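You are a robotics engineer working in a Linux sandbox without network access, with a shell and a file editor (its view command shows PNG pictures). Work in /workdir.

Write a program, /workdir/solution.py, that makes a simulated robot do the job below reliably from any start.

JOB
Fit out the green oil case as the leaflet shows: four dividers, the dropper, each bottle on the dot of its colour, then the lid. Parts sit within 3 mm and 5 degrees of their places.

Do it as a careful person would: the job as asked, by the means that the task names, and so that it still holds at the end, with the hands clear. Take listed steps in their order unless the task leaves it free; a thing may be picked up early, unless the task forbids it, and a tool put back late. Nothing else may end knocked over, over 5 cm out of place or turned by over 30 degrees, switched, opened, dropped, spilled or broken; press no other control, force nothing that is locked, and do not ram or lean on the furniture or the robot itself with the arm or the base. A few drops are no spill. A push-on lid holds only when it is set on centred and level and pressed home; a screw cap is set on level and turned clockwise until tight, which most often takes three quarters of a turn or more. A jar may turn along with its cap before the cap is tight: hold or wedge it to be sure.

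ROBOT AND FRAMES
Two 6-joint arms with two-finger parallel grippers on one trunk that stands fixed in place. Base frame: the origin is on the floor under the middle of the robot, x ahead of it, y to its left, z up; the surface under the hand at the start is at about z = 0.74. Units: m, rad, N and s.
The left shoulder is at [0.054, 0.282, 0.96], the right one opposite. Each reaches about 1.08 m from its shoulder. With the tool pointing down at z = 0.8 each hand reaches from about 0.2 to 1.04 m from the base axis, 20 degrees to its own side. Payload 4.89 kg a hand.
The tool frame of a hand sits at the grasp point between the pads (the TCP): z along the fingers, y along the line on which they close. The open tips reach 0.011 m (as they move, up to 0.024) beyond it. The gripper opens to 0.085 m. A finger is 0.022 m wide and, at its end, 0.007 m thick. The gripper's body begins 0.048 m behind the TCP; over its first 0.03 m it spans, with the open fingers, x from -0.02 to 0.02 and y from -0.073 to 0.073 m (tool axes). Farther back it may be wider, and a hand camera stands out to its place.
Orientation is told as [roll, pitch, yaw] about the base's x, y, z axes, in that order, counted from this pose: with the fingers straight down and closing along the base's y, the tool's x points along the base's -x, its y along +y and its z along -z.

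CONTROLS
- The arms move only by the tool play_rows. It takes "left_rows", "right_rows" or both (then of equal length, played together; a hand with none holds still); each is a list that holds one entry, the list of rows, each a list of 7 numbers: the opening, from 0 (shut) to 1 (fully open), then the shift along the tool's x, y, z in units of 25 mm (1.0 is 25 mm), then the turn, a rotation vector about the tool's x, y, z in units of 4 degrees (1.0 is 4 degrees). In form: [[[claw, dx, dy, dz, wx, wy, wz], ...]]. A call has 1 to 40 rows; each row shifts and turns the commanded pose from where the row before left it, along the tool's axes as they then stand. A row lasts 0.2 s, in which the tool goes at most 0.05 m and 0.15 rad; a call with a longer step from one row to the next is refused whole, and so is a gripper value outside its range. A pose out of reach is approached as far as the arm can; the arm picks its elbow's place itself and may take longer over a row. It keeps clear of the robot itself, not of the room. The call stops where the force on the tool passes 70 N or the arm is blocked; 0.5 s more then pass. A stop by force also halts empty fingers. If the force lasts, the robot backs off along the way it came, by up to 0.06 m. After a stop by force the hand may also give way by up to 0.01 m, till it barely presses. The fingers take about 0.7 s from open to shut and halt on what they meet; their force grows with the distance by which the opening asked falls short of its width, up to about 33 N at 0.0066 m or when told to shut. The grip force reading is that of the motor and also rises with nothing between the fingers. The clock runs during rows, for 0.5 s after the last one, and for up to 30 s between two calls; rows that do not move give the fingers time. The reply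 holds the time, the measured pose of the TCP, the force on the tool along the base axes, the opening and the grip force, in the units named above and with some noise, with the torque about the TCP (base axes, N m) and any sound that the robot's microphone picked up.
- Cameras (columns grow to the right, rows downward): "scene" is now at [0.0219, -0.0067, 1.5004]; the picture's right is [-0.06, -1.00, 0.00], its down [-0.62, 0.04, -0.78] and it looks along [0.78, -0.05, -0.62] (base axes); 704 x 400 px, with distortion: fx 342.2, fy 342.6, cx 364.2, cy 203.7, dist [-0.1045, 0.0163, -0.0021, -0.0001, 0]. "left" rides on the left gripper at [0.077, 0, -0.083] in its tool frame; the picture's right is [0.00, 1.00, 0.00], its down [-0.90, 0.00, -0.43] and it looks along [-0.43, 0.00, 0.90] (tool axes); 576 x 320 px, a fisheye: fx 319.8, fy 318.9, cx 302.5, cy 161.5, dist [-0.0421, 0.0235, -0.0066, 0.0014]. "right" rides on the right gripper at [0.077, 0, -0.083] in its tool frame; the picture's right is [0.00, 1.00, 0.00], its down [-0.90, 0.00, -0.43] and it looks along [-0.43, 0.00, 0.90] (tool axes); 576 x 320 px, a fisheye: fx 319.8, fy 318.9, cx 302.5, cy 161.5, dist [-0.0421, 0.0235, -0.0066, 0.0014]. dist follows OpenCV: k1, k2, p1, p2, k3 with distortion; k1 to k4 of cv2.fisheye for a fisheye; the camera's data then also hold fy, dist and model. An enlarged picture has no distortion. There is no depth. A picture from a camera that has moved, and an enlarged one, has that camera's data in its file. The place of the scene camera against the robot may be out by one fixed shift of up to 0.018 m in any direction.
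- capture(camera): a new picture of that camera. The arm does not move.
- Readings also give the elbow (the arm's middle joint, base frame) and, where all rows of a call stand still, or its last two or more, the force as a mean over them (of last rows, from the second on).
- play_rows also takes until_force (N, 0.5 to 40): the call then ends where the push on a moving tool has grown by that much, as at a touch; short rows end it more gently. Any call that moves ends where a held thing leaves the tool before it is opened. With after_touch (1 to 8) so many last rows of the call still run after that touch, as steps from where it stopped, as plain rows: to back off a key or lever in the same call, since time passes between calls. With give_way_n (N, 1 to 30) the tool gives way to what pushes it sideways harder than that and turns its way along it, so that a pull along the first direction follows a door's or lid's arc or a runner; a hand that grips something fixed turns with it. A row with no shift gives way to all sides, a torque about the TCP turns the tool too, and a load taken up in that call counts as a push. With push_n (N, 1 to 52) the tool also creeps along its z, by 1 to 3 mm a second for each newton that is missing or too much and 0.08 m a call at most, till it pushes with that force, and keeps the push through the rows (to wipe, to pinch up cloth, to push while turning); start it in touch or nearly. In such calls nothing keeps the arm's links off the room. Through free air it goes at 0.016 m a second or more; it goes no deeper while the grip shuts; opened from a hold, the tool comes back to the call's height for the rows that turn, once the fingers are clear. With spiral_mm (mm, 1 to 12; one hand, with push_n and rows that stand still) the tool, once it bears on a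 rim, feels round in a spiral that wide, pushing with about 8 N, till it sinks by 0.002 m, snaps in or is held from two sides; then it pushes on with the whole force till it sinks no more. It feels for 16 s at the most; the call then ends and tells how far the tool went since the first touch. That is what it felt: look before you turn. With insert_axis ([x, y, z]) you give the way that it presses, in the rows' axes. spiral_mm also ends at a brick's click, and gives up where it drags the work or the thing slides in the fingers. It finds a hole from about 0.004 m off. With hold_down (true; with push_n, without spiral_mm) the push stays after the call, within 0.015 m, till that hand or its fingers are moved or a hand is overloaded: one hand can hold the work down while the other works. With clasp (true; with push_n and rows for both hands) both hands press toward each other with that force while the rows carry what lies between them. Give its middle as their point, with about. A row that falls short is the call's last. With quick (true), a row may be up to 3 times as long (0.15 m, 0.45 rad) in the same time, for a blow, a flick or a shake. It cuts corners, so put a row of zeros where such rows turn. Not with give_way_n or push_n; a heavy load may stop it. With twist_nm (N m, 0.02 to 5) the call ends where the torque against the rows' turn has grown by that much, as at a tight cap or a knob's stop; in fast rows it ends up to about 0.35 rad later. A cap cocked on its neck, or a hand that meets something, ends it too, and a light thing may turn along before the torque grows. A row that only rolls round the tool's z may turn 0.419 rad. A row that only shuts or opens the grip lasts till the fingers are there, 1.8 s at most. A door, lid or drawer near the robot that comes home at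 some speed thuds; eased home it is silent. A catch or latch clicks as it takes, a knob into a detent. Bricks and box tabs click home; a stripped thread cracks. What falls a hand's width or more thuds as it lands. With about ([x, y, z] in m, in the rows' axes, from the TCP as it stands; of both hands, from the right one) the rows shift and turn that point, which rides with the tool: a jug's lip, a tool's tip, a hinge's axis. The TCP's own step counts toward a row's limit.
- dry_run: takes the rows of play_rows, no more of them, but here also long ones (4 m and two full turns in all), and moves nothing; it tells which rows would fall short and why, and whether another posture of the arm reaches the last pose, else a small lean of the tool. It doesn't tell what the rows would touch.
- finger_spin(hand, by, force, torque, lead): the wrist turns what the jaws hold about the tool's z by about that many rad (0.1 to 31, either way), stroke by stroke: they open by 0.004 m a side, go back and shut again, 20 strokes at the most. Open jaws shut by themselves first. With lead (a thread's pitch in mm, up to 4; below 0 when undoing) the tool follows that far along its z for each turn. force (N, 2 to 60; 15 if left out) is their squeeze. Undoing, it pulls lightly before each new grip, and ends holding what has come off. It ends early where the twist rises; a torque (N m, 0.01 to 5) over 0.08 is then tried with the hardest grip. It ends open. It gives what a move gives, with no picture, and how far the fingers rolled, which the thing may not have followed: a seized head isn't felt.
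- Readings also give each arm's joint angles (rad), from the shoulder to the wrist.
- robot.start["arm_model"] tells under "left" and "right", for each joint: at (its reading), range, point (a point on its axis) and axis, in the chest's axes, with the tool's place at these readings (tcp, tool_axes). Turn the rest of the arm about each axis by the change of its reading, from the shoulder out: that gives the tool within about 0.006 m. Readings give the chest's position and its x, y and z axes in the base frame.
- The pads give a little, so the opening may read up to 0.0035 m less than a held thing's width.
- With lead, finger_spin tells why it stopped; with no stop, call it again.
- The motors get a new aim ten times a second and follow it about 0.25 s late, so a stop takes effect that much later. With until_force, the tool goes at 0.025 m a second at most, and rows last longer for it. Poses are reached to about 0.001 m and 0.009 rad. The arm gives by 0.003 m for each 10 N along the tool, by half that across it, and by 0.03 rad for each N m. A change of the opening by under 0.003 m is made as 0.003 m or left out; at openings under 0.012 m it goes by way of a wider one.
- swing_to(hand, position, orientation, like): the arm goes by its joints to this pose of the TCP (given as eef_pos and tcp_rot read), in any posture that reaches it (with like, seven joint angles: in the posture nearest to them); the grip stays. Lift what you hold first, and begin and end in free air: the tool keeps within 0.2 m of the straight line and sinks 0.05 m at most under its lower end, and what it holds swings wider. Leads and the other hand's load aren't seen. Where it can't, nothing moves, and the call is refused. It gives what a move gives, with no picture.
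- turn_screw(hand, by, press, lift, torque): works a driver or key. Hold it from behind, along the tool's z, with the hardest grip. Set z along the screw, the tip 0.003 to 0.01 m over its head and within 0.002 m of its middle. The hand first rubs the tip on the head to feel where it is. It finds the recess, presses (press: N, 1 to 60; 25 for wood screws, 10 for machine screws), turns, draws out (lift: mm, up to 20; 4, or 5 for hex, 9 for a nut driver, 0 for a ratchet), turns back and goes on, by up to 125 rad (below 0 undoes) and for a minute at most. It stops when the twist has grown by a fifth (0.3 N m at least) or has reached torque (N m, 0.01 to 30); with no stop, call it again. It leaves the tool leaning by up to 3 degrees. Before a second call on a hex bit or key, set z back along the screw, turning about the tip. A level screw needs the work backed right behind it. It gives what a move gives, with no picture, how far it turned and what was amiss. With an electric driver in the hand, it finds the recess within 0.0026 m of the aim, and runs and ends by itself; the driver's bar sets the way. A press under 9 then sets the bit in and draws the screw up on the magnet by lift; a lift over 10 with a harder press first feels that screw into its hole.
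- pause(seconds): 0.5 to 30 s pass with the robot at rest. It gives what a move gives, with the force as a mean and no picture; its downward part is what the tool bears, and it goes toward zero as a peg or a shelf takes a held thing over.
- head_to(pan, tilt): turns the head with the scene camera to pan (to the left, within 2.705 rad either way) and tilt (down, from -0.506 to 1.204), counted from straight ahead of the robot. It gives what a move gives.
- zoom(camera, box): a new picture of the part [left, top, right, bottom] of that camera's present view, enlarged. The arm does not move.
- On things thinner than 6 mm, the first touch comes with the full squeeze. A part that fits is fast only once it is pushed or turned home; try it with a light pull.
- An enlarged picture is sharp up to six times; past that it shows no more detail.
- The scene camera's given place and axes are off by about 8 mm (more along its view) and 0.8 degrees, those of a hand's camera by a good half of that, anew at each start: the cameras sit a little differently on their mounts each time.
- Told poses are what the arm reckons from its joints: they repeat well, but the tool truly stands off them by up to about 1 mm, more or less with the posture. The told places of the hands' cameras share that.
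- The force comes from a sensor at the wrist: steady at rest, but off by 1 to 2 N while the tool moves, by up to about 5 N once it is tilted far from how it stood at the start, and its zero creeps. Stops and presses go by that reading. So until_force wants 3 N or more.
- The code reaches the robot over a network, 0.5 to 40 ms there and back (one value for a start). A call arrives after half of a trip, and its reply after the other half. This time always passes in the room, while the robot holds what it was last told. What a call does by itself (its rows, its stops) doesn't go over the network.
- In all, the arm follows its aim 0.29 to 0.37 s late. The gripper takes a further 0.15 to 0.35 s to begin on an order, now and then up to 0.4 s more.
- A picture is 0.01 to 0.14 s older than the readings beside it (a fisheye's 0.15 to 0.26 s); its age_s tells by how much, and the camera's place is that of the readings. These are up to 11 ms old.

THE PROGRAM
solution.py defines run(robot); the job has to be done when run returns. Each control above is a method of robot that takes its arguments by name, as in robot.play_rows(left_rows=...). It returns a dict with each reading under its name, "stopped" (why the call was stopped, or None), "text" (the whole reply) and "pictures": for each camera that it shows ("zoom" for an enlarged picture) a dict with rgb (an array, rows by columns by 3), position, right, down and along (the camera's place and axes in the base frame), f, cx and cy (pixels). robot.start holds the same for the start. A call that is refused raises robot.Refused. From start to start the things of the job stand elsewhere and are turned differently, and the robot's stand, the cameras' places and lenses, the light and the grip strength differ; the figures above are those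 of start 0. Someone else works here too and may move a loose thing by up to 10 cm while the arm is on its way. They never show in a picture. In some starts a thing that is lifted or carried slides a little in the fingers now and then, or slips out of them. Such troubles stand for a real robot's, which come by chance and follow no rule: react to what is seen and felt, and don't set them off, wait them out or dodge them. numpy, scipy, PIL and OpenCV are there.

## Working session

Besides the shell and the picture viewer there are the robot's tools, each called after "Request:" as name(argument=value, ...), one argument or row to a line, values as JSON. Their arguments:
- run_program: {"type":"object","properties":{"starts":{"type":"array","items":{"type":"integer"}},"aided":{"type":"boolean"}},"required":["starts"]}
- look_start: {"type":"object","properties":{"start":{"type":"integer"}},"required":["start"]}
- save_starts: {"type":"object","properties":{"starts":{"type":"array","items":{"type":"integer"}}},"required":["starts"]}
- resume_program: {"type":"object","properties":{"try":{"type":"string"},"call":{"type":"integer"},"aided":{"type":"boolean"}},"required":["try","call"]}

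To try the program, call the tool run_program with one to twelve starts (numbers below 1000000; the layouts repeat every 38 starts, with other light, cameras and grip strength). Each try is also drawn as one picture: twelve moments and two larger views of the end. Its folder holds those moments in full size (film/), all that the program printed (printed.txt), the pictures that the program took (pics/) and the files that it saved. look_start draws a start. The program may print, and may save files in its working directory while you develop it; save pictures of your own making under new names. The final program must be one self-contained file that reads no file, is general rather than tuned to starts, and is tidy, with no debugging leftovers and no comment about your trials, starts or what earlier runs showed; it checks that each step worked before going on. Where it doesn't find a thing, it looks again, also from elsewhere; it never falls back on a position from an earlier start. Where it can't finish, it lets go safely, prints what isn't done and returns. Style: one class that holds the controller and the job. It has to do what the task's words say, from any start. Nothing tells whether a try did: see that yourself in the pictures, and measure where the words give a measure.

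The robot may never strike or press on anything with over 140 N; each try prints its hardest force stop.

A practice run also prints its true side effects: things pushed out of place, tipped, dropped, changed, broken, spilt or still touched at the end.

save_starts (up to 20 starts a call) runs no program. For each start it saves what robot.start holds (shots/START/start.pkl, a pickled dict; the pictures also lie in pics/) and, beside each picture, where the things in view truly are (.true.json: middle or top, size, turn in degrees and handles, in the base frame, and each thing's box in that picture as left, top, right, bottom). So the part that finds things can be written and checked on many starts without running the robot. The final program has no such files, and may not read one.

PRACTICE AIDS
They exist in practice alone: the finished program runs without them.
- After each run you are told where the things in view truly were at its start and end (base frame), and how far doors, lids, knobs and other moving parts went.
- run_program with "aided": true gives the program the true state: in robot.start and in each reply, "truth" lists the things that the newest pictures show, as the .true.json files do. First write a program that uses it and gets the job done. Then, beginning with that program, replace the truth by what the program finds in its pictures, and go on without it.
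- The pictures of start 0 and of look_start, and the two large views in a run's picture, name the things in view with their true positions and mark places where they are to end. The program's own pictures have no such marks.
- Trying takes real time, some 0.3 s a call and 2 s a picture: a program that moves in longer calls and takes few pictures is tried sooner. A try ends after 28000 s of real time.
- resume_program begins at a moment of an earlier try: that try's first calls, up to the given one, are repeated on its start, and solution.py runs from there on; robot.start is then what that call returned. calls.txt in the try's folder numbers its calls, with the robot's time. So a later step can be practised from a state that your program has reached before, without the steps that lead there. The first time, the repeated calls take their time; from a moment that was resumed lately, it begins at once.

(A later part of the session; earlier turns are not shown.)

```bash
cd /workdir/dev/src; cat a_geo.py b_models.py
```

```text
"""Fits out the oil case: four dividers, the dropper, nine bottles, the lid."""
from functools import lru_cache
from itertools import product
from types import SimpleNamespace

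import cv2
import numpy as np
from numpy.linalg import inv, norm
from scipy.ndimage import gaussian_filter, gaussian_filter1d
from scipy.optimize import least_squares
from scipy.spatial import ConvexHull
from scipy.spatial.transform import Rotation

MM, DEG = 0.001, np.pi / 180
X, Y, Z = np.eye(3)
DOWN = np.diag([-1.0, 1.0, -1.0])
TABLE = 0.74


# ---------------------------------------------------------------- frames

def turn(vector):
    """The rotation matrix of a rotation vector, or of a stack of them."""
    x, y, z = np.moveaxis(np.asarray(vector, float), -1, 0)
    cross = np.stack([0 * x, -z, y, z, 0 * x, -x, -y, x, 0 * x], -1).reshape(*x.shape, 3, 3)
    size = norm(vector, axis=-1)[..., None, None] / np.pi
    return np.eye(3) + np.sinc(size) * cross + np.sinc(size / 2) ** 2 / 2 * cross @ cross


def rotvec(T):
    return Rotation.from_matrix(T[..., :3, :3]).as_rotvec()


def unit(v):
    return v / (norm(v, axis=-1, keepdims=True) + 1e-12)


def frame(p=(0, 0, 0), R=np.eye(3)):
    """One pose, or a stack of poses, as 4 x 4 matrices."""
    p = np.asarray(p, float)
    T = np.zeros(np.broadcast_shapes(p.shape[:-1], R.shape[:-2]) + (4, 4))
    T[..., :3, :3], T[..., :3, 3], T[..., 3, 3] = R, p, 1
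    return T


def carry(T, points):
    points = np.asarray(points, float)
    if T.ndim == 2:
        return points @ T[:3, :3].T + T[:3, 3]
    return points @ T[..., :3, :3].swapaxes(-1, -2) + T[..., None, :3, 3]


def nudged(T, step):
    """T shifted by step[:3] and turned about its own origin by step[3:], in base axes."""
    return frame(T[..., :3, 3] + step[..., :3], turn(step[..., 3:]) @ T[..., :3, :3])


def raised(T, height):
    return frame(T[..., :3, 3] + height * Z, T[..., :3, :3])


def levelled(T):
    """T set flat on the table."""
    return frame((T[0, 3], T[1, 3], TABLE), turn(Z * np.arctan2(T[1, 0], T[0, 0])))


def angle(a, b):
    return np.arccos(np.clip(np.sum(unit(a) * unit(b), -1), -1, 1))


# ---------------------------------------------------------------- shapes, given in mm

def box(xs, ys, zs):
    return np.array(list(product(xs, ys, zs)), float)


def drum(*rings, at=(0, 0), sides=24):
    """Corners of a body of revolution about z from its rings (height, radius)."""
    a = np.arange(sides) * 2 * np.pi / sides
    return np.vstack([np.c_[at[0] + r * np.cos(a), at[1] + r * np.sin(a), np.full(sides, z)] for z, r in rings])


def ring(centre, radius):
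    return centre + radius * drum((0, 1), sides=8)


def solid(corners):
    """A convex solid: its corners, hull and bounding planes, in metres."""
    corners = corners * MM
    hull = ConvexHull(corners)
    _, first = np.unique(hull.equations.round(5) + 0.0, axis=0, return_index=True)
    middle = (corners.min(0) + corners.max(0)) / 2
    return SimpleNamespace(corners=corners, hull=hull, planes=hull.equations[first], middle=middle,
                           radius=norm(corners - middle, axis=1).max())


def pierce(body, origins, ways, grow):
    """Where rays enter and leave a solid, in lengths of their ways."""
    gap = body.planes[:, :3] @ origins.T + body.planes[:, 3:] - grow
    rate = body.planes[:, :3] @ ways.T
    rate = np.where(abs(rate) < 1e-9, 1e-9, rate)
    t = -gap / rate
    return np.where(rate < 0, t, -np.inf).max(0), np.where(rate > 0, t, np.inf).min(0)


def inside(solids, points, grow=0.0):
    return np.any([(points @ s.planes[:, :3].T + s.planes[:, 3]).max(1) < grow for s in solids], 0)


def skin(body, spacing, rng):
    """Points spread evenly over a solid's surface, with their normals."""
    a, b, c = body.corners[body.hull.simplices].transpose(1, 0, 2)
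    area = np.cumsum(norm(np.cross(b - a, c - a), axis=1) / 2)
    k = np.searchsorted(area, np.arange(0.5, area[-1] / spacing ** 2) * spacing ** 2)
    u, v = np.sqrt(rng.random((len(k), 1))), rng.random((len(k), 1))
    return a[k] * (1 - u) + b[k] * u * (1 - v) + c[k] * u * v, body.hull.equations[k, :3]


def creases(body, spacing):
    """Points along a solid's edges: place, direction and the normals of the two faces."""
    hull = body.hull
    for i, j in product(range(len(hull.simplices)), range(3)):
        normals = hull.equations[[i, hull.neighbors[i, j]], :3]
        if i < hull.neighbors[i, j] and normals[0] @ normals[1] < 0.9999:
            a, b = body.corners[np.delete(hull.simplices[i], j)]
            count = max(1, round(norm(b - a) / spacing))
            for k in range(count):
                yield a + (b - a) * (k + 0.5) / count, unit(b - a), *normals


def shape(parts, grain, is_round=False):
    """A model made of (material, corners) parts, with probes on its surface and edges.

    Parts without a material take up room but are not looked for in pictures.
    """
    rng = np.random.default_rng(0)
    solids = [solid(corners) for _, corners in parts]
    probes, edges = [], []
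    for (material, _), body in zip(parts, solids):
        if material is None:
            continue
        points, normals = skin(body, 1.5 * grain * MM, rng)
        if len(points):
            bare = ~inside(solids, points + normals * 0.5 * MM)
            probes += [(p, n, MATERIALS.index(material)) for p, n in zip(points[bare], normals[bare])]
        lines = np.array(list(creases(body, grain * MM)))
        place, _, first, second = lines.transpose(1, 0, 2)
        alike = [other for (kind, _), other in zip(parts, solids) if kind == material]
        buried = inside(solids, place + unit(first + second) * 0.3 * MM)
        for a, b in ((first, second), (second, first)):
            buried |= inside(alike, place + a * 0.3 * MM - unit(b - a * np.sum(a * b, 1, keepdims=True)) * 0.15 * MM)
        edges += list(lines[~buried])
    points, normals, materials = map(np.array, zip(*[probes[k] for k in rng.permutation(len(probes))]))
    edges = rng.permutation(edges)
    return SimpleNamespace(solids=solids, corners=np.vstack([s.corners for s in solids]), edges=edges,
                           sharp=np.sum(edges[:, 2] * edges[:, 3], 1) < 0.6, points=points, normals=normals,
                           materials=materials, parts=parts, round=is_round)


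# ---------------------------------------------------------------- the things of the job

# Colours of the materials, relative to the bare table top.
PALETTE = {
    "teal": (0.25, 0.75, 0.78), "blue": (0.33, 0.58, 1.03), "purple": (0.62, 0.45, 0.86),
    "orange": (1.12, 0.64, 0.27), "yellow": (1.12, 0.99, 0.28), "green": (0.38, 0.78, 0.38),
    "white": (1.15, 1.15, 1.15), "pink": (1.05, 0.68, 0.84), "red": (1.02, 0.29, 0.28),
    "label": (1.05, 1.04, 1.04), "glass": (0.3, 0.2, 0.17), "rubber": (0.2, 0.2, 0.21), "tube": (1.0, 1.01, 1.03),
    "wood": (0.9, 0.76, 0.54), "pale": (0.78, 0.62, 0.42), "dark": (0.36, 0.26, 0.2), "shell": (0.6, 0.76, 0.6),
    "mat": (0.63, 0.71, 0.79), "paper": (1.0, 1.0, 0.97), "print": (0.36, 0.5, 0.35),
}
MATERIALS = list(PALETTE)

# The dots in the case, in the leaflet's order. The case's frame lies on the table under the
# middle dot, with x toward the dropper's channel.
DOTS = {colour: (36 - 36 * (k % 3), 40 - 40 * (k // 3)) for k, colour in enumerate(MATERIALS[:9])}


def case_parts():
    wood = [box((-59.5, 83.5), (-65.5, 65.5), (0, 6))]
    wood += [box(xs, (-64, 64), (0, 39)) for xs in ((-59.5, -52.6), (52.5, 59.4), (79.5, 83.5))]
    shell = [box(xs, (-70.5, 70.5), (0, 29)) for xs in ((-64.5, -59.5), (83.5, 88.5))]
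    for side in (1, -1):
        for xs, inner in (((-59.5, 59.4), 58.5), ((59.4, 83.5), 61.5)):
            wood.append(np.vstack([box(xs, (inner * side, 65.5 * side), (0, 37.5)),
                                   box(xs, (inner * side, 63.7 * side), (39,))]))
        wood.append(box((59.6, 79.3), (24 * side, 51.5 * side), (6, 47.4)))
        shell.append(box((-64.5, 88.5), (65.5 * side, 70.5 * side), (0, 29)))
    return ([("wood", corners) for corners in wood] + [("shell", corners) for corners in shell]
            + [(colour, drum((6, 11.5), (6.4, 11.5), at=at)) for colour, at in DOTS.items()])


def divider_parts(material):
    """A comb: pale ones have their notches up, dark ones down."""
    half, notch, back = (55, 18, -15) if material == "pale" else (61, 20, 15)
    teeth = ((-half, -notch - 1.85), (-notch + 1.85, notch - 1.85), (notch + 1.85, half))
    return ([(material, box((-half, half), (-1.5, 1.5), (0, back)))]
            + [(material, box(xs, (-1.5, 1.5), (0, -back))) for xs in teeth])


def bottle_parts(colour):
    return [("glass", drum((-29.5, 12.2), (-26.5, 12.5))), ("label", drum((-26.5, 12.5), (-10, 12.5))),
            (colour, drum((-10, 12.5), (0, 12.5))), ("glass", drum((0, 12.5), (3.5, 12.5), (13, 8.5))),
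            (colour, drum((13, 10), (29.5, 10)))]


def dropper_parts():
    """The dropper along z, bulb up."""
    return [("rubber", drum((14, 6.3), (42, 6.3), (44.5, 4.9), (46, 2))), ("white", drum((2, 8), (14, 8))),
            ("tube", drum((2, 3.3), (-38, 3.3), (-46, 1.5)))]


def lid_parts():
    return [("shell", box((-76.5, 76.5), (-70.5, 70.5), (0, 45))), ("wood", drum((45, 8), (50, 7))),
            ("wood", drum((50, 7), (55, 11), (63, 11), (65, 9)))]


def tray_parts():
    """The mat on which the bottles are laid out."""
    bars = [box((x - 20, x + 20), (-80, 80), (8, 16)) for x in (-80, 0, 80)]
    saddles = [box((24 * side, 51 * side), (-133, -113), (8, 17)) for side in (1, -1)]
    return [("mat", corners) for corners in [box((-130, 130), (-143, 95), (0, 8))] + bars + saddles]


def rack_parts():
    """The mat with the clips that hold the dividers."""
    clips = [box((x - 5.5, x + 5.5), (y - 7, y + 7), (8, 16)) for x in (-120, -93, -66, -39) for y in (-37, 37)]
    return [("mat", corners) for corners in [box((-128.5, 128.5), (-120, 120), (0, 8))] + clips]


def leaflet_parts():
    """The leaflet that leans back on its stand; it is known by its lowest row of drawings."""
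    def sheet(outline, front=0):
        return np.array([(x, y, z) for y, z in outline for x in (front, 3)]) @ turn(Y * 30 * DEG).T + 5 * Z
    return [("paper", sheet(product((-210, 210), (0, 94)))), (None, sheet(product((-210, 210), (94, 300)))),
            ("print", sheet(product((-63, -137.7), (10, 78.7)), -0.3)),
            ("print", sheet([(120, 87), (63.7, 71.3), (63.7, 52.7), (82.7, 11), (139, 28), (139, 46.3)], -0.3)),
            (None, box((3, 150), (-210, 210), (0, 4)))]


def gripper_parts(width):
    """Fingers, linkage, body, camera and wrist in the tool's frame, at an opening in metres."""
    half, end = width / 2 / MM, fingertip(width) / MM
    parts = [box((-37.5, 37.5), (-42.5, 42.5), (-64, -150)), drum((-150, 46), (-300, 58), sides=12),
             np.vstack([box((37, 86), (-24, 24), (-82, -125)), box((37, 100), (-24, 24), (-100, -125))])]
    for side in (1, -1):
        def level(reach, y0, y1, z):
            return box((-reach, reach), (side * y0, side * y1), (z,))
        parts += [np.vstack([level(11, half, half + 7, end), level(11, half, half + 7, end - 37.5)]),
                  np.vstack([level(7.5, half + 5, half + 11, end - 6), level(7.5, half + 5, half + 13, end - 10),
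                             level(14, half + 2, half + 32, end - 48)]),
                  np.vstack([level(19.5, half + 1, half + 16, end - 38), level(19.5, half + 1, half + 32, end - 52),
                             level(19.5, 8, 63 + half / 5, -66), level(19.5, 8, 63 + half / 5, -95)])]
    return parts


def fingertip(width):
    """How far the tips reach beyond the TCP: the fingers swing on links as they close."""
    return np.sqrt(0.0575 ** 2 - (width / 2 - 0.0057) ** 2) - 0.033
```

```bash
cd /workdir/dev/src; cat c_vision.py d1_things.py
```

```text
# ---------------------------------------------------------------- pictures

BINS = (36, 36, 22)
CELLS = int(np.prod(BINS))


def colour_bins(rgb):
    """Sorts colours, given relative to the table's, into cells of hue, saturation and brightness."""
    r, g, b = np.moveaxis(rgb, -1, 0)
    level = np.maximum(r + g + b, 0) / 3 + 0.06
    axes = (np.arcsinh((r - g) / level / 0.25) / 0.16 + 18, np.arcsinh(((r + g) / 2 - b) / level / 0.25) / 0.16 + 18,
            np.log(level) / 0.15 + 17)
    return np.ravel_multi_index([a.astype(int) for a in axes], BINS, mode="clip")


def colour_density(bins):
    counts = np.bincount(bins.ravel(), minlength=CELLS).reshape(BINS) / bins.size
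    return gaussian_filter(counts, 0.7).ravel()


def material_densities():
    """How each material may look under other shade, colour cast, gloss and grain."""
    rng, count, out = np.random.default_rng(0), 60000, []
    for colour in PALETTE.values():
        colour = np.array(colour)
        rgb = colour.mean() + (colour - colour.mean()) * rng.lognormal(0, 0.14, (count, 1))
        rgb = np.maximum(rgb, 0) * rng.lognormal(0, 0.25, (count, 1)) * rng.lognormal(0, 0.03, (count, 3))
        rgb = np.sqrt(rgb ** 2 + 0.006 * rng.lognormal(0, 1.6, (count, 1))) + rng.normal(0, 0.008, (count, 3))
        out.append(colour_density(colour_bins(rgb)))
    return np.array(out, np.float32)


def table_colour(rgb, cast):
    """The colour of the bare table in a picture: its commonest bright, nearly neutral one."""
    pixels = cv2.resize(rgb, (96, 96), interpolation=cv2.INTER_AREA).reshape(-1, 3) + 1.0
    level = pixels.mean(1)
    bright = np.percentile(level, 85)
    tint = pixels / level[:, None]
    for width in (0.05, 0.035, 0.03):
        weight = np.exp(-0.5 * (norm(tint - cast, axis=1) / width) ** 2) * (level > 0.7 * bright)
        cast = (weight @ tint + 100 * cast) / (weight.sum() + 100)
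    return cast * (weight @ level + 100 * bright) / (weight.sum() + 100)


def likely_cells(densities):
    """For each material, the colour cells that hold nearly all of its looks."""
    ranked = -np.sort(-densities, axis=1)
    return densities >= ranked[np.arange(len(ranked)), np.sum(np.cumsum(ranked, 1) < 0.985, 1), None]


def read_colours(view, densities, likely):
    """Gives the view, for each material and colour cell, the log odds for it against the rest.

    A second run of cells stands for pixels that other things explain, a last one for hidden pixels.
    """
    soft = cv2.GaussianBlur(view.image, (0, 0), 0.8)
    view.soft, view.bins = soft.reshape(-1, 3).T.copy(), colour_bins(soft).astype(np.int32)
    rest = 0.6 * colour_density(view.bins) + 0.4 * densities.mean(0) + 1e-7
    odds = np.clip(np.log(0.15 + 0.85 * densities / rest), np.where(likely, 0, -2), 2.5)
    view.odds = np.c_[odds, np.minimum(odds, -0.5), np.zeros(len(odds))].astype(np.float32)


def silhouette(view, corners, margin):
    """The pixels that a convex body covers, with a margin."""
    mask = np.zeros(view.image.shape[:2], np.uint8)
    depth = carry(inv(view.pose), corners)[:, 2]
    if depth.max() > 0.02:
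        hull = cv2.convexHull(np.clip(project(view, corners)[0], -4000, 4000).round().astype(np.int32))
        cv2.fillConvexPoly(mask, hull, 1)
        cv2.polylines(mask, [hull], True, 1, min(99, int(1 + 2 * margin * view.f / depth.max())))
    return mask > 0


def unexplained(model, view, things):
    """The view's colour cells, less the pixels that the robot or other things account for."""
    bins = view.bins.copy()
    for solids, pose, _ in view.blockers:
        for body in solids if solids is not model.solids else ():
            bins[silhouette(view, carry(pose, body.corners), 3 * MM)] = 2 * CELLS
    for thing in things:
        if in_picture(view, project(view, carry(thing.pose, thing.model.corners))[0], -20).any():
            for (material, _), body in zip(thing.model.parts, thing.model.solids):
                spot = silhouette(view, carry(thing.pose, body.corners), 1.5 * MM) & (bins < CELLS)
                if material is not None:
                    bins[spot] += CELLS * (view.odds[MATERIALS.index(material), bins[spot]] >= 0).astype(np.int32)
                elif body.corners[:, 2].min() > 0.05:
                    bins[spot] = 2 * CELLS
    return bins


def rough_score(model, poses, views, cells, gap, count):
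    """For each pose, how well the views bear it out: by the colours on the model's skin, and by
    the contrast between the two sides of its outline, taken `gap` away from it."""
    place, _, first, second = model.edges[:count].transpose(1, 0, 2)
    outward = unit(first + second) * gap
    probes = np.vstack([model.points[:count], place - outward, place + outward]).T.astype(np.float32)
    normals = np.vstack([model.normals[:count], first, second]).T.astype(np.float32)
    score, seen = np.zeros((2, len(poses)))
    for view, bins in zip(views, cells):
        middle, depth = project(view, poses[:, :3, 3])
        near = np.flatnonzero(in_picture(view, middle, -abs(probes).max() * view.f / np.maximum(depth[:, None], 0.1)))
        local = (inv(view.pose) @ poses[near]).astype(np.float32)
        x, y, z = (local[:, :3, :3] @ probes + local[:, :3, 3:]).transpose(1, 0, 2)
        eye = -unit(np.einsum("nij,ni->nj", local[:, :3, :3], local[:, :3, 3]))
        facing, first, second = np.split(eye @ normals, 3, 1)
        zoom, (height, width) = np.float32(view.f) / np.maximum(z, 0.01), bins.shape
        u, v = ((k * zoom + np.float32(middle + 0.5)).astype(np.int32) for k, middle in zip((x, y), view.centre))
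        pixels = np.where((u >= 0) & (u < width) & (v >= 0) & (v < height), v * width + u, 0)
        cell = np.where(pixels > 0, bins.take(pixels), 2 * CELLS)
        colour = np.maximum(facing, 0) * view.odds[model.materials[:count], cell[:, :count]]
        outline = first * second < 0.06
        inner, outer = np.split(view.soft.take(pixels[:, count:], 1), 2, 2)
        step = np.sum((inner - outer) ** 2, 0)
        step = step / (step + 0.15 ** 2) * (cell[:, count:2 * count] < CELLS) - 0.25
        step *= outline & (cell[:, count:2 * count] < 2 * CELLS) & (cell[:, 2 * count:] < 2 * CELLS)
        score[near] += colour.mean(1) + step.sum(1) / (outline.sum(1) + 3)
        seen[near] += np.mean(cell[:, :count] < 2 * CELLS, 1)
    return score / (seen + 1)


def seeds(model, tilt, swing, bases, views, cells, rng, count):
    """Resting poses that put some point of the model on a pixel of that point's colour."""
    out = []
    materials = np.unique(model.materials)
    for material in materials:
        weights = [np.maximum(view.odds[material][bins[::3, ::3]] - 0.3, 0).ravel() ** 2 / view.f ** 2
                   for view, bins in zip(views, cells)]
        total = sum(w.sum() for w in weights) + 1e-12
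        for view, bins, weight in zip(views, cells, weights):
            n = int(count / len(materials) * weight.sum() / total)
            if n == 0:
                continue
            v, u = np.unravel_index(np.searchsorted(np.cumsum(weight, dtype=float), rng.random(n) * weight.sum(dtype=float)),
                                    bins[::3, ::3].shape)
            ways = np.c_[(np.c_[u, v] * 3 - view.centre) / view.f, np.ones(n)] @ view.pose[:3, :3].T
            R = turn(Z * rng.uniform(-swing, swing, (n, 1)) * DEG) @ turn(X * tilt * DEG)
            anchor = np.einsum("nij,nj->ni", R, rng.choice(model.points[model.materials == material], n))
            height = TABLE + rng.choice(bases, n) * MM - (R[:, 2] @ model.corners.T).min(1) + anchor[:, 2]
            out.append(frame(view.pose[:3, 3] + ways * ((height - view.pose[2, 3]) / ways[:, 2])[:, None] - anchor, R))
    poses = np.concatenate(out) if out else np.zeros((0, 4, 4))
    return poses[(poses[:, 0, 3] > 0.46) & (poses[:, 0, 3] < 1.2) & (abs(poses[:, 1, 3]) < 0.7)]


def climb(model, poses, freedom, views, cells, rng, keep=24):
    """Lets the likeliest poses wander toward better scores; returns distinct ones, best first."""
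    size = np.ptp(model.corners, axis=0).max()
    marks = np.vstack([np.eye(3) * size / 2, np.zeros(3)])[2 * model.round:]
    score = rough_score(model, poses, views, cells, 2 * MM + 0.04 * size, 100)
    for scale in (1, 0.7, 0.5, 0.3, 0.2, 0.1, 0):
        order = np.argsort(-score)[:400]
        places, chosen = carry(poses[order], marks), []
        while len(order) and len(chosen) < keep:
            chosen.append(order[0])
            far = norm(places - places[0], axis=2).max(1) > 0.15 * size
            order, places = order[far], places[far]
        poses, score = poses[chosen], score[chosen]
        if scale:
            steps = rng.normal(0, 1, (len(poses), 30, 6)) * rng.random((len(poses), 30, 1)) * freedom * scale
            steps[:, 0] = 0
            poses = nudged(np.repeat(poses, 30, 0), steps.reshape(-1, 6))
            score = rough_score(model, poses, views, cells, 1.5 * MM + 0.04 * size * scale, 200)
            keep = max(6, keep - 4)
    return poses, score


def told_pose(picture):
    axes = np.array([picture["right"], picture["down"], picture["along"]]).T
    return frame(picture["position"], Rotation.from_matrix(axes).as_matrix())


def project(view, points):
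    """Pixels and depths of base-frame points."""
    local = carry(inv(view.pose), points)
    depth = np.maximum(local[..., 2], 0.01)
    return view.f * local[..., :2] / depth[..., None] + view.centre, depth


def in_picture(view, pixels, border=3):
    return np.all((pixels >= border) & (pixels < np.array(view.image.shape[1::-1]) - 1 - border), -1)


def hidden(model, pose, points, view, blockers):
    """Which points on a model are hidden by itself or by (solids, pose, growth) blockers."""
    out, eye = ~in_picture(view, project(view, points)[0]), view.pose[:3, 3]
    others = [blocker for blocker in view.blockers + blockers if blocker[0] is not model.solids]
    for solids, pose, grow in [(model.solids, pose, -0.15 * MM)] + others:
        if out.all():
            break
        back = inv(pose)
        start = carry(back, points)
        way = carry(back, eye) - start
        length, lead = np.sum(way * way, 1), np.sum(start * way, 1)
        middles, radii = np.array([body.middle for body in solids]), np.array([[body.radius + abs(grow)] for body in solids])
        ahead = middles @ way.T - lead
        t = np.clip(ahead / length, 0, 1)
        apart = np.sum(middles ** 2, 1)[:, None] - 2 * middles @ start.T + np.sum(start ** 2, 1) - t * (2 * ahead - t * length)
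        for body, near in zip(solids, (apart < radii ** 2) & ~out):
            if near.any():
                enter, leave = pierce(body, start[near], way[near], grow)
                out[near] |= np.maximum(enter, 0) < np.minimum(leave, 1)
    return out


def agreement(model, pose, views, blockers, likely):
    """The share of the model's visible skin that shows its colours, few-probed materials counting up."""
    seen, hits = np.zeros((2, len(MATERIALS)))
    for view in views:
        points = carry(pose, model.points[:600])
        facing = np.sum(model.normals[:600] @ pose[:3, :3].T * unit(view.pose[:3, 3] - points), 1) > 0.25
        facing[facing] = ~hidden(model, pose, points[facing], view, blockers)
        u, v = project(view, points[facing])[0].round().astype(int).T
        materials = model.materials[:600][facing]
        np.add.at(seen, materials, 1)
        np.add.at(hits, materials, likely[materials, view.bins[v, u]])
    weight = np.sqrt(seen)
    return np.exp(weight @ np.log((hits + 1) / (seen + 1)) / (weight.sum() + 1e-9))


def edge_marks(model, pose, view, blockers, reach):
    """The model's visible edge points, each with the nearest steps in colour across it."""
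    eye = carry(inv(pose), view.pose[:3, 3])
    facing = np.sum(model.edges[:, 2:] * (eye - model.edges[:, :1]), 2) > 0
    edges = model.edges[np.where(model.sharp, facing.any(1), facing[:, 0] ^ facing[:, 1])]
    edges = edges[~hidden(model, pose, carry(pose, edges[:, 0]), view, blockers)]
    points = carry(pose, edges[:, 0])
    pixels, depth = project(view, points)
    along = project(view, carry(pose, edges[:, 0] + edges[:, 1] * MM))[0] - pixels
    keep = norm(along, axis=1) > 0.2 * MM * view.f / depth
    if keep.sum() < 4:
        return None
    points, pixels, depth, along = points[keep], pixels[keep], depth[keep], unit(along[keep])
    across = along[:, ::-1] * (-1, 1)
    size = depth / view.f
    blur = max(0.22 * MM, 0.8 * np.median(size))
    step = 0.7 * blur
    offsets = np.arange(-np.ceil(reach / step) - 2, np.ceil(reach / step) + 3) * step
    line = pixels[:, None] + across[:, None] * (offsets / size[:, None])[..., None]
    profile = sum(cv2.remap(view.image, (line + along[:, None] * k * (blur / size)[:, None, None]).astype(np.float32),
                            None, cv2.INTER_LINEAR, borderMode=cv2.BORDER_REPLICATE) for k in (-3, -1.5, 0, 1.5, 3)) / 5
    change = norm(gaussian_filter1d(profile, blur / step, axis=1, order=1, mode="nearest"), axis=2)
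    change *= 2.5 * np.hypot(blur, 1.5 * size[:, None]) / step
    before, here, after = change[:, :-2], change[:, 1:-1], change[:, 2:]
    peak = np.where((here >= before) & (here > after), here, 0)
    place = offsets[1:-1] + step * 0.5 * (before - after) / np.minimum(before - 2 * here + after, -1e-9)
    best = np.argsort(-peak * np.exp(-(offsets[1:-1] / reach) ** 2), axis=1)[:, :5]
    peak = np.take_along_axis(peak, best, 1)
    slope = np.sum(across * (pixels - view.centre), 1) / view.f
    way = np.c_[across, -slope] @ view.pose[:3, :3].T
    return SimpleNamespace(local=edges[keep, 0], pixels=pixels, across=across, size=size,
                           rows=np.c_[way, np.cross(points - pose[:3, 3], way)],
                           place=np.where(peak > 0, np.take_along_axis(place, best, 1), 0),
                           strength=peak ** 2 / (peak ** 2 + 0.12 ** 2) * (peak / (peak.max(1, keepdims=True) + 1e-9)) ** 0.3)


def matched(place, strength, offsets, width):
    """For predicted edge offsets: where the picture has the edges, and how surely."""
    weight = strength * np.exp(-0.5 * ((place - offsets[:, None]) / width[:, None]) ** 2)
    return np.sum(weight ** 2 * place, 1) / (np.sum(weight ** 2, 1) + 1e-12), weight.max(1)


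def belief(shift, tilt, R=np.eye(3)):
    """The information matrix of a pose known to these mm and degrees along the axes R."""
    axes = np.kron(np.eye(2), R[:3, :3])
    return axes @ np.diag(np.r_[np.ones(3) * shift * MM, np.ones(3) * tilt * DEG] ** -2.0) @ axes.T


def fit_edges(model, guess, trust, views, blockers, reach=6 * MM):
    """Moves the model from a guess, held by `trust`, until its edges lie on those in the views."""
    rng = np.random.default_rng(0)
    pose = guess
    for span in (reach, reach / 2, 1.5 * MM):
        marks = [edge_marks(model, pose, view, blockers, span) for view in views]
        found = [m for m in marks if m is not None]
        if not found:
            return SimpleNamespace(pose=guess, support=0.0, count=0, marks=marks, info=trust)
        rows, place, strength, size = (np.concatenate([getattr(m, key) for m in found])
                                       for key in ("rows", "place", "strength", "size"))
        moved = np.r_[pose[:3, 3] - guess[:3, 3], rotvec(pose @ inv(guess))]
        step = np.zeros(6)
        if span > 2 * MM:
            some = rng.permutation(len(rows))[:250]
            for scale in (span / 2, span / 3, span / 5):
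                spread = inv(trust + rows.T @ rows / len(rows) * 3 / scale ** 2 + belief(reach / MM, 10))
                steps = np.vstack([step, rng.multivariate_normal(step, spread, 500)]).astype(np.float32)
                miss = rows[some].astype(np.float32) @ steps.T - place[some].T[..., None].astype(np.float32)
                hits = (strength[some].T[..., None] / (1 + (miss * np.float32(3 / scale)) ** 2)).max(0).mean(0)
                step = steps[np.argmax(60 * hits - 0.5 * np.sum((steps + moved) @ trust * (steps + moved), 1))]
        noise = np.hypot(0.15 * MM, 0.3 * size)
        for width in np.geomspace(span / 5, 0.3 * MM, 10):
            target, weight = matched(place, strength, rows @ step, np.hypot(width, noise))
            weighted = rows.T * weight / noise ** 2 * min(1, 40 * len(found) / len(rows))
            info = weighted @ rows + trust
            step = np.linalg.solve(info, weighted @ target - trust @ moved)
        pose = nudged(pose, step)
    for m in found:
        m.target, m.weight = matched(m.place, m.strength, m.rows @ step, np.hypot(0.4 * MM, 0.6 * m.size))
    support = np.concatenate([m.weight for m in found]).mean()
    return SimpleNamespace(pose=pose, support=support, count=len(rows), marks=marks, info=info)


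def camera_error(sightings, trust):
    """How a camera really sits on its mount, from (view, edge marks, pose) of things at rest.

    Returns the correction, in the axes of what carries the camera, and the step by which the
    poses, held by `trust`, are out.
    """
    origin = (inv(sightings[0][0].carrier) @ sightings[0][0].told)[:3, 3]

    def correction(x):
        return nudged(frame(origin), x[:6]) @ frame(-origin)

    def misses(x):
        out = [x[:3] / (8 * MM), x[3:6] / (0.7 * DEG), np.linalg.cholesky(trust).T @ x[6:]]
        for view, m, pose in sightings:
            moved = SimpleNamespace(pose=view.carrier @ correction(x) @ inv(view.carrier) @ view.told, f=view.f, centre=view.centre)
            off = np.sum((project(moved, carry(nudged(pose, x[6:]), m.local))[0] - m.pixels) * m.across, 1) * m.size - m.target
            out.append(off / (0.2 * MM) * np.sqrt(m.weight * min(1, 40 / len(off))))
        return np.concatenate(out)

    x = least_squares(misses, np.zeros(12), x_scale=MM, loss="soft_l1", f_scale=1.5).x
    return correction(x), x[6:]


# ---------------------------------------------------------------- ways to take hold

def grip(point, lean, depth, width, cost, spin=0, side=0):
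    """A tool pose in a thing's frame, with a point of the thing `depth` mm behind the fingertips."""
    R = turn(Z * spin * DEG) @ turn(Y * lean * DEG) @ DOWN
    back = np.array([side * MM, 0, fingertip(width * MM) - depth * MM])
    return SimpleNamespace(tool=frame(np.array(point) * MM - R @ back, R), width=width * MM, cost=cost)


def side_grips(height, leans, bite, width, cost):
    """Grips on a round thing in which the pads reach no more than `bite` mm past its axis."""
    out = []
    for lean in np.outer(leans, (1, -1)).ravel():
        c, s = np.cos(lean * DEG), np.sin(lean * DEG)
        depth = max(3, (bite - 11 * abs(c)) / abs(s))
        side = np.sign(c * s) * max(0, 11 - (bite - depth * abs(s)) / max(abs(c), 0.01)) * (depth == 3)
        out.append(grip((0, 0, height), lean, depth, width, cost + 4 * (lean > 0), side=side))
    return out


def bottle_grips():
    cap = [grip((0, 0, z), lean, 4, 20, cost + 4 * (lean > 0)) for z, cost in ((19, 0), (23, 10)) for lean in (0, -15, 15)]
    cap += side_grips(19, (30, 37, 45, 53, 60), 9.5, 20, 0) + side_grips(21, (30, 45, 60), 7, 20, 20)
    cap += side_grips(21, (75, 90, 105, 120), 7, 20, 15)
    return cap + side_grips(-8, (45, 60, 75, 90, 105, 120, 135, 150), 8, 25, 5)


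def dropper_grips():
    collar = side_grips(8, (90, 75, 105), 5, 16, 0) + side_grips(8, (60, 120, 45, 135, 35, 145), 5.3, 16, 15)
    return collar + [g for z in (22, 34) for g in side_grips(z, (90, 70, 110, 50, 130), 4, 12.6, z)]


def divider_grips():
    return [grip((0, 0, 5), lean, 3, 3, 0) for lean in (0, -15, 15, -30, 30)]


def case_grips():
    """On the partition or on one of the walls."""
    walls = [((56, 0, 29), 90, 0), ((-56, 0, 35), 90, 25), ((12, 62, 35), 0, 30), ((12, -62, 35), 0, 30)]
    return [grip(point, lean, 3, 7, cost, spin + flip)
            for point, spin, cost in walls for flip in (0, 180) for lean in (0, -15, 15, -30, 30)]


def lid_grips():
    return [grip((0, 0, 57), lean, 5, 22, 0, spin) for spin in range(0, 180, 30) for lean in (0, -15, 15, -30, 30, -45, 45)]


def new_thing(name, parts, grain, freedom, tilts=(0,), grips=(), seat=None, turns=1, swing=180):
    """A thing on the table.

    It rests at one of the `tilts`, is searched for in steps of `freedom` (mm, degrees), looks
    the same after each of so many `turns` about its z, and has its `seat` in the case's frame.
    """
    model = shape(parts, grain, turns > 2)
    return SimpleNamespace(name=name, model=model, tilts=tilts, swing=swing, grips=grips, seat=seat,
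                           freedom=np.array(freedom) * np.repeat((MM, DEG), 3), flat=not any(freedom[3:5]),
                           symmetry=frame(R=turn(Z * np.arange(turns)[:, None] * 2 * np.pi / turns)),
                           middle=(model.corners.min(0) + model.corners.max(0)) / 2, size=norm(np.ptp(model.corners, axis=0)) / 2,
                           pose=None, info=None, found=False, in_case=None)


def leaflet_steps():
    """The parts that go into the case, step by step; within a step their order is free."""
    def divider(material, at, spin):
        return new_thing(f"{material} divider", divider_parts(material), 2, (10, 10, 4, 2, 2, 10), (0, 90), divider_grips(),
                         frame(np.array([*at, 21]) * MM, turn(Z * spin * DEG)), 2)

    bottles = [new_thing(f"{colour} bottle", bottle_parts(colour), 2, (7, 7, 5, 15, 15, 25), (0, 90, 50),
                         bottle_grips(), frame(np.array([*at, 36]) * MM), 24) for colour, at in DOTS.items()]
    dropper = new_thing("dropper", dropper_parts(), 1.5, (7, 7, 4, 5, 5, 20), (90,), dropper_grips(),
                        frame(np.array([69.4, 0, 46]) * MM, turn(-X * 90 * DEG)), 24)
    lid = new_thing("lid", lid_parts(), 3, (25, 25, 4, 3, 3, 20), (0,), lid_grips(), frame(np.array([12, 0, 29.5]) * MM), 2)
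    return [[divider("pale", (0, y), 0) for y in (20, -20)], [divider("dark", (x, 0), 90) for x in (18, -18)],
            [dropper], bottles[:3], bottles[3:6], bottles[6:], [lid]]


def stand_in(thing, pose):
    return SimpleNamespace(model=thing.model, pose=pose)


def deviation(thing, pose, goal):
    """How far a pose is from a goal, in metres and radians, the thing's symmetry aside."""
    if thing.model.round:
        return norm(pose[:3, 3] - goal[:3, 3]), angle(pose[:3, 2], goal[:3, 2])
    return norm(pose[:3, 3] - goal[:3, 3]), norm(rotvec(inv(goal @ thing.symmetry) @ pose), axis=1).min()
```

```bash
cd /workdir/dev/src; cat d2_arm.py e_ctl.py
```

```text
# ---------------------------------------------------------------- the arms

HANDS = ("left", "right")
OPEN = 0.0853
UPPER, FORE, SIDE, WRIST, HAND = 0.425, 0.392, 0.134, 0.1, 0.242
SHOULDER = {"left": np.array([0.06, 0.42, 0.96]), "right": np.array([0.06, -0.42, 0.96])}
INWARD = {"left": -1, "right": 1}


def joints(hand, T):
    """Pan, shoulder, elbow, tool pitch, tool roll and spin for tool poses; NaN out of reach."""
    wrist = T[..., :3, 3] - HAND * T[..., :3, 2] - SHOULDER[hand]
    out = np.maximum(norm(wrist[..., :2], axis=-1), SIDE)
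    pan = np.arctan2(wrist[..., 1], wrist[..., 0]) - np.arcsin(INWARD[hand] * SIDE / out)
    R = turn(-Z * pan[..., None]) @ T[..., :3, :3]
    pitch = np.arctan2(-R[..., 0, 2], -R[..., 2, 2])
    roll = np.arcsin(np.clip(R[..., 1, 2], -1, 1))
    ahead = np.sqrt(out ** 2 - SIDE ** 2) - WRIST * np.cos(pitch)
    above = wrist[..., 2] + WRIST * np.sin(pitch)
    bend = (ahead ** 2 + above ** 2 - UPPER ** 2 - FORE ** 2) / (2 * UPPER * FORE)
    elbow = np.arccos(np.where(abs(bend) <= 1, bend, np.nan))
    shoulder = np.arctan2(ahead, above) - np.arctan2(FORE * np.sin(elbow), UPPER + FORE * np.cos(elbow))
    rest = (turn(Y * pitch[..., None]) @ turn(X * roll[..., None]) @ DOWN).swapaxes(-1, -2) @ R
    return np.stack([pan, shoulder, elbow, pitch, roll, np.arctan2(rest[..., 1, 0], rest[..., 0, 0])], -1)


def skeleton(hand, q):
    """The tool's pose at these joints, and the places of the elbow and the three wrist joints."""
    pan, shoulder, elbow, pitch, roll, spin = np.moveaxis(q[..., None], -2, 0)
    plane = turn(Z * pan)
    ahead, aside = plane[..., 0], plane[..., 1] * INWARD[hand] * SIDE
    bend = SHOULDER[hand] + UPPER * (ahead * np.sin(shoulder) + Z * np.cos(shoulder))
    first = bend + FORE * (ahead * np.sin(shoulder + elbow) + Z * np.cos(shoulder + elbow))
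    last = first + aside + WRIST * (ahead * np.cos(pitch) - Z * np.sin(pitch))
    R = plane @ turn(Y * pitch) @ turn(X * roll) @ DOWN @ turn(Z * spin)
    return frame(last + HAND * R[..., 2], R), np.stack([bend, first, first + aside, last], -2)


def reachable(q):
    return (q[..., 2] > 0.1) & (q[..., 2] < 2.6) & (abs(q[..., 5]) < 2.88) & (abs(q[..., 3:5]) < 1.1).all(-1)


def arm_solids(hand, tool):
    """Rough solids round the arm's links, in the base frame."""
    bend, first, second, last = skeleton(hand, np.nan_to_num(joints(hand, tool)))[1] / MM
    aside = second - first
    ball = drum((-60, 35), (0, 68), (60, 35), sides=8)
    links = ((SHOULDER[hand] / MM + aside, bend + aside), (bend + aside, bend), (bend, first), (first, second), (second, last))
    return [solid(np.vstack([a + ball, b + ball])) for a, b in links]


@lru_cache(maxsize=None)
def gripper_points(width_mm):
    """Points over the gripper's surface, stood off from it more the farther they are from the tips."""
    rng, out = np.random.default_rng(0), []
    steps = [(11, 4), (22, 8), (9, 4)] + [(3, 0), (5, 0.5), (8, 2)] * 2
    for corners, (spacing, margin) in zip(gripper_parts(width_mm * MM), steps):
        body = solid(corners)
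        points, normals = skin(body, spacing * MM, rng)
        lines = np.array(list(creases(body, spacing * MM)))
        out += [points + normals * margin * MM, lines[:, 0] + unit(lines[:, 2] + lines[:, 3]) * margin * MM, body.corners]
    return np.vstack(out).astype(np.float32)


# ---------------------------------------------------------------- the relief of the table

CELL, CORNER, EXTENT = 1.5 * MM, np.array([0.3, -0.9]), (670, 1200)


def relief(things):
    """The height above the table of the highest of these things, over a grid."""
    heights = np.zeros(EXTENT, np.float32)
    for thing in things:
        for body in thing.model.solids:
            corners = (carry(thing.pose, body.corners)[:, :2] - CORNER) / CELL
            i0, j0 = np.clip(corners.min(0).astype(int), 0, EXTENT)
            i1, j1 = np.clip(corners.max(0).astype(int) + 2, 0, EXTENT)
            cells = np.mgrid[i0:i1, j0:j1].reshape(2, -1).T
            feet = carry(inv(thing.pose), np.c_[CORNER + cells * CELL, np.full(len(cells), TABLE)])
            enter, leave = pierce(body, feet, thing.pose[2:3, :3], 0.0)
            patch = heights[i0:i1, j0:j1]
            np.maximum(patch, np.where(enter < leave, leave, 0).reshape(patch.shape), out=patch)
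    return heights


def widened(heights, margin):
    size = 2 * round(margin / CELL) + 1
    return cv2.dilate(heights, cv2.getStructuringElement(cv2.MORPH_ELLIPSE, (size, size)))


def headroom(maps, poses, points):
    """For each relief and pose, the least height of the points above the relief."""
    out = np.zeros((len(maps), len(poses)))
    for k in range(0, len(poses), 200):
        T = poses[k:k + 200].astype(np.float32)
        x, y, z = (T[:, :3, :3] @ points.T + T[:, :3, 3:]).transpose(1, 0, 2)
        i, j = (np.clip(((v - float(v0)) / CELL + 0.5).astype(np.int32), 0, n - 1) for v, v0, n in zip((x, y), CORNER, EXTENT))
        for row, heights in zip(out, maps):
            row[k:k + 200] = (z - heights.take(i * EXTENT[1] + j)).min(1) - TABLE
    return out


GROUND = ([solid(box((0, 2000), (-1000, 1000), (-50, 0)))], frame(Z * TABLE), 0.7 * MM)
HOVER = 0.08
# Clearances from roomy to tight: mm beside and under the gripper, mm of spare opening, and cost.
CLEARANCES = ((6, 2.3, 18, 0), (4.5, 2.3, 13, 10), (3, 2.3, 10, 25), (1.5, 1.5, 7, 70), (0, 0.7, 5, 200))


class Trouble(Exception):
    """A step did not work out and may be tried again."""


class CaseFitter:
    """The controller of the two arms and the job itself."""

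    def __init__(self, robot):
        self.robot = robot
        self.state = robot.start
        self.rng = np.random.default_rng(0)
        self.densities = material_densities()
        self.lens = dict(robot.start["pictures"])
        self.mount = {hand: inv(self.tool(hand)) @ told_pose(self.lens[hand]) for hand in HANDS}
        self.correction = {camera: np.eye(4) for camera in self.lens}
        self.cast = {camera: np.ones(3) for camera in self.lens}
        self.aim = {hand: self.tool(hand) for hand in HANDS}
        self.opening = {hand: OPEN for hand in HANDS}
        self.held = {hand: None for hand in HANDS}
        self.likely = likely_cells(self.densities)
        self.case = new_thing("case", case_parts(), 3, (20, 20, 0, 0, 0, 12), grips=case_grips())
        self.leaflet = new_thing("leaflet", leaflet_parts(), 5, (30, 40, 0, 0, 0, 5), swing=15)
        self.tray = new_thing("tray", tray_parts(), 5, (40, 40, 0, 0, 0, 15), swing=45)
        self.rack = new_thing("rack", rack_parts(), 5, (40, 40, 0, 0, 0, 15), swing=45)
        self.steps = leaflet_steps()
        self.parts = sum(self.steps, [])
        self.dividers, self.dropper, self.bottles, self.lid = self.parts[:4], self.parts[4], self.parts[5:-1], self.parts[-1]
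        self.things = [self.leaflet, self.case, self.tray, self.rack] + self.parts

    # ------------------------------------------------------------ moving

    def tool(self, hand):
        R = Rotation.from_euler("xyz", self.state[hand + "_tcp_rot"]).as_matrix() @ DOWN
        return frame(self.state[hand + "_eef_pos"], R)

    def width(self, hand):
        return self.state[hand + "_width"]

    def is_at(self, hand, pose, slack):
        """Whether the tool is within `slack` mm of a pose, and within half as many degrees."""
        off = inv(self.tool(hand)) @ pose
        return norm(off[:3, 3]) < slack * MM and norm(rotvec(off)) < slack / 2 * DEG

    def play(self, hand, poses, rest=2, **guards):
        """Leads the tool through poses, one row each; tells why it was stopped, if it was."""
        steps = [inv(a) @ b for a, b in zip([self.aim[hand], *poses], poses)]
        rows = [[*(step[:3, 3] / 0.025), *(rotvec(step) / (4 * DEG))] for step in steps] + [[0] * 6] * rest
        rows = np.c_[np.full(len(rows), min(1, self.opening[hand] / OPEN)), rows].tolist()
        for k in range(0, len(rows), 40):
            self.state = self.robot.play_rows(**{hand + "_rows": [rows[k:k + 40]]}, **guards)
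            if self.state["stopped"]:
                break
        self.aim[hand] = poses[-1] if poses else self.aim[hand]
        if self.state["stopped"] or not self.is_at(hand, self.aim[hand], 3):
            self.aim[hand] = self.tool(hand)
        thing = self.held[hand]
        if thing is not None:
            if self.width(hand) < thing.gripped / 2:
                self.held[hand], thing.found = None, False
                raise Trouble(f"the {thing.name} slipped out of the fingers")
            self.note(thing, self.tool(hand) @ thing.in_hand)
        return self.state["stopped"]

    def slide(self, hand, goal, step=0.03, **options):
        """Moves the tool along a straight line."""
        start = self.aim[hand]
        way = np.r_[goal[:3, 3] - start[:3, 3], rotvec(goal @ inv(start))]
        count = int(max(norm(way[:3]) / step, norm(way[3:]) / 0.12)) + 1
        return self.play(hand, [nudged(start, way * (k + 1) / count) for k in range(count)], **options)

    def align(self, hand, goal):
        """Brings the tool onto a pose as closely as the arm's steps allow."""
        for attempt in range(3):
            if self.is_at(hand, goal, 0.5 + 0.3 * attempt):
                return
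            if attempt:
                self.aim[hand] = self.tool(hand)
            if self.slide(hand, goal, 0.02):
                raise Trouble("the hand was stopped on its way")

    def travel(self, hand, goal):
        """Swings the arm to a pose, lifted on the way as high as it takes to clear everything."""
        self.make_room(hand)
        start, end = joints(hand, self.tool(hand)), joints(hand, goal)
        if np.isnan(start[2]):
            start = joints(hand, nudged(self.tool(hand), np.r_[-3 * MM * X, 0, 0, 0]))
        if np.isnan([start, end]).any():
            raise Trouble("a pose is out of reach")
        heights = [widened(self.relief(self.held[hand]), 0.015)]
        points = self.bulk(hand)
        share = np.linspace(0, 1, 40)[:, None]
        way = start + (end - start) * share
        lift = np.zeros(len(way))
        for _ in range(40):
            poses, links = skeleton(hand, way - lift[:, None] * np.eye(6)[1])
            low = np.minimum(headroom(heights, poses, points)[0], self.wrist_room(heights[0], links)) < 0.015
            if not low.any():
                break
            lift += 0.015 * low
        lift = np.max(lift[None] - 0.5 * abs(share - share.T), 1)
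        way = np.vstack([start, way - lift[:, None] * np.eye(6)[1], end])
        poses = skeleton(hand, way)[0]
        effort = np.maximum(norm(np.diff(poses[:, :3, 3], axis=0), axis=1) / 0.042,
                            norm(rotvec(inv(poses[:-1]) @ poses[1:]), axis=1) / 0.125)
        effort = np.r_[0, np.cumsum(effort + 1e-9)]
        stops = np.linspace(0, effort[-1], int(effort[-1]) + 2)[1:]
        if self.play(hand, list(skeleton(hand, np.array([np.interp(stops, effort, q) for q in way.T]).T)[0])):
            raise Trouble("the arm was stopped on its way")

    def bulk(self, hand):
        """Points on the gripper and on what it holds, in the tool's frame."""
        points = [gripper_points(round(max(self.width(hand), self.opening[hand]) / MM))[::2]]
        thing = self.held[hand]
        if thing is not None:
            points += [carry(thing.in_hand, p) for p in (thing.model.corners, thing.model.points[:600])]
        return np.vstack(points).astype(np.float32)

    @staticmethod
    def wrist_room(heights, links):
        """How far the wrist's housings stay above a relief."""
        ball = (drum((-66, 0), (-58, 32), (-35, 56), (0, 66), sides=12) * MM).astype(np.float32)
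        return headroom([heights], frame(links[:, 1:].reshape(-1, 3)), ball).reshape(-1, 3).min(1)

    def relief(self, *without):
        return relief([thing for thing in self.things if thing.found and all(thing is not other for other in without)])

    def make_room(self, hand):
        """Parks the other arm before this one goes out over the table."""
        other = HANDS[1 - HANDS.index(hand)]
        if self.held[other] is None and self.tool(other)[0, 3] > 0.4 > self.tool(hand)[0, 3]:
            self.park(other)

    def park(self, hand):
        self.travel(hand, frame((0.36, -0.38 * INWARD[hand], 1.0), DOWN))

    def set_fingers(self, hand, opening):
        self.opening[hand] = min(opening, OPEN)
        self.play(hand, [], rest=4)

    # ------------------------------------------------------------ seeing

    def camera_pose(self, camera):
        return told_pose(self.lens[camera]) if camera == "scene" else self.tool(camera) @ self.mount[camera]

    def look(self, camera, points):
        """An enlarged picture of the part of a camera's view that holds these points."""
        lens = self.lens[camera]
        x, y, z = carry(inv(self.camera_pose(camera)), points).T
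        off = np.arctan2(np.hypot(x, y), z)
        if camera == "scene":
            off = np.tan(off) * (1 + lens["dist"][0] * np.tan(off) ** 2 + lens["dist"][1] * np.tan(off) ** 4)
        pixels = unit(np.c_[x, y]) * off[:, None] * lens["f"] + (lens["cx"], lens["cy"])
        size = np.array(lens["rgb"].shape[1::-1])
        low, high = np.clip(pixels.min(0) - 10, 0, size), np.clip(pixels.max(0) + 10, 0, size)
        span = np.clip(high - low, (110, 66), (400, 320) if camera == "scene" else (310, 310))
        low = np.clip((low + high - span) / 2, 0, size - span)
        picture = self.robot.zoom(camera=camera, box=np.r_[low, low + span].round().tolist())["pictures"]["zoom"]
        return self.view_of(camera, picture)

    def view_of(self, camera, picture):
        white = table_colour(picture["rgb"], self.cast[camera])
        self.cast[camera] = 0.7 * self.cast[camera] + 0.3 * white / white.mean()
        view = SimpleNamespace(camera=camera, image=(picture["rgb"] / white).astype(np.float32), f=picture["f"],
                               centre=np.array([picture["cx"], picture["cy"]]), told=told_pose(picture), blockers=[],
                               carrier=np.eye(4) if camera == "scene" else self.tool(camera))
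        self.correct(view)
        for hand in HANDS:
            solids = [solid(corners) for corners in gripper_parts(self.width(hand))]
            view.blockers.append((solids[3:] if hand == camera else solids[:2] + solids[3:], self.tool(hand), 0.8 * MM))
            if self.held[hand] is not None:
                view.blockers.append((self.held[hand].model.solids, self.held[hand].pose, MM))
            if hand != camera:
                view.blockers.append((arm_solids(hand, self.tool(hand)), np.eye(4), 0.0))
        read_colours(view, self.densities, self.likely)
        return view

    def correct(self, view):
        view.pose = view.carrier @ self.correction[view.camera] @ inv(view.carrier) @ view.told

    def peer(self, hand, point, distance, yaw=0.0, slant=25.0, aside=0.0):
        """Puts a hand's camera where it looks at a point, as near to the asked way as the arm can.

        The yaw counts from the arm's direction; `aside` shifts the camera across its line of sight.
        """
        ahead = np.arctan2(*(point - SHOULDER[hand])[1::-1])
        yaws, leans, backs = np.array(list(product((0, -15, 15, -30, 30), np.arange(0, 46, 5), (1, 1.15, 1.3, 1.6)))).T
        R = turn(Z * ahead) @ turn(-Y * leans[:, None] * DEG) @ turn(Z * (yaw + yaws[:, None]) * DEG)
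        R = R @ turn(-Y * (slant - 25) * DEG) @ DOWN
        eye = np.c_[np.full(len(R), aside), np.zeros(len(R)), distance * backs]
        poses = frame(point - np.einsum("nij,nj->ni", R, carry(self.mount[hand], eye)), R)
        q = joints(hand, poses)
        clear = headroom([widened(self.relief(self.held[hand]), 0.02)], poses, self.bulk(hand))[0] > 0.03
        cost = np.where(reachable(q) & (q[:, 2] > 0.3) & clear, abs(yaws) / 2 + leans + 70 * backs, np.inf)
        if np.isinf(cost.min()):
            return False
        self.travel(hand, poses[cost.argmin()])
        return True
```

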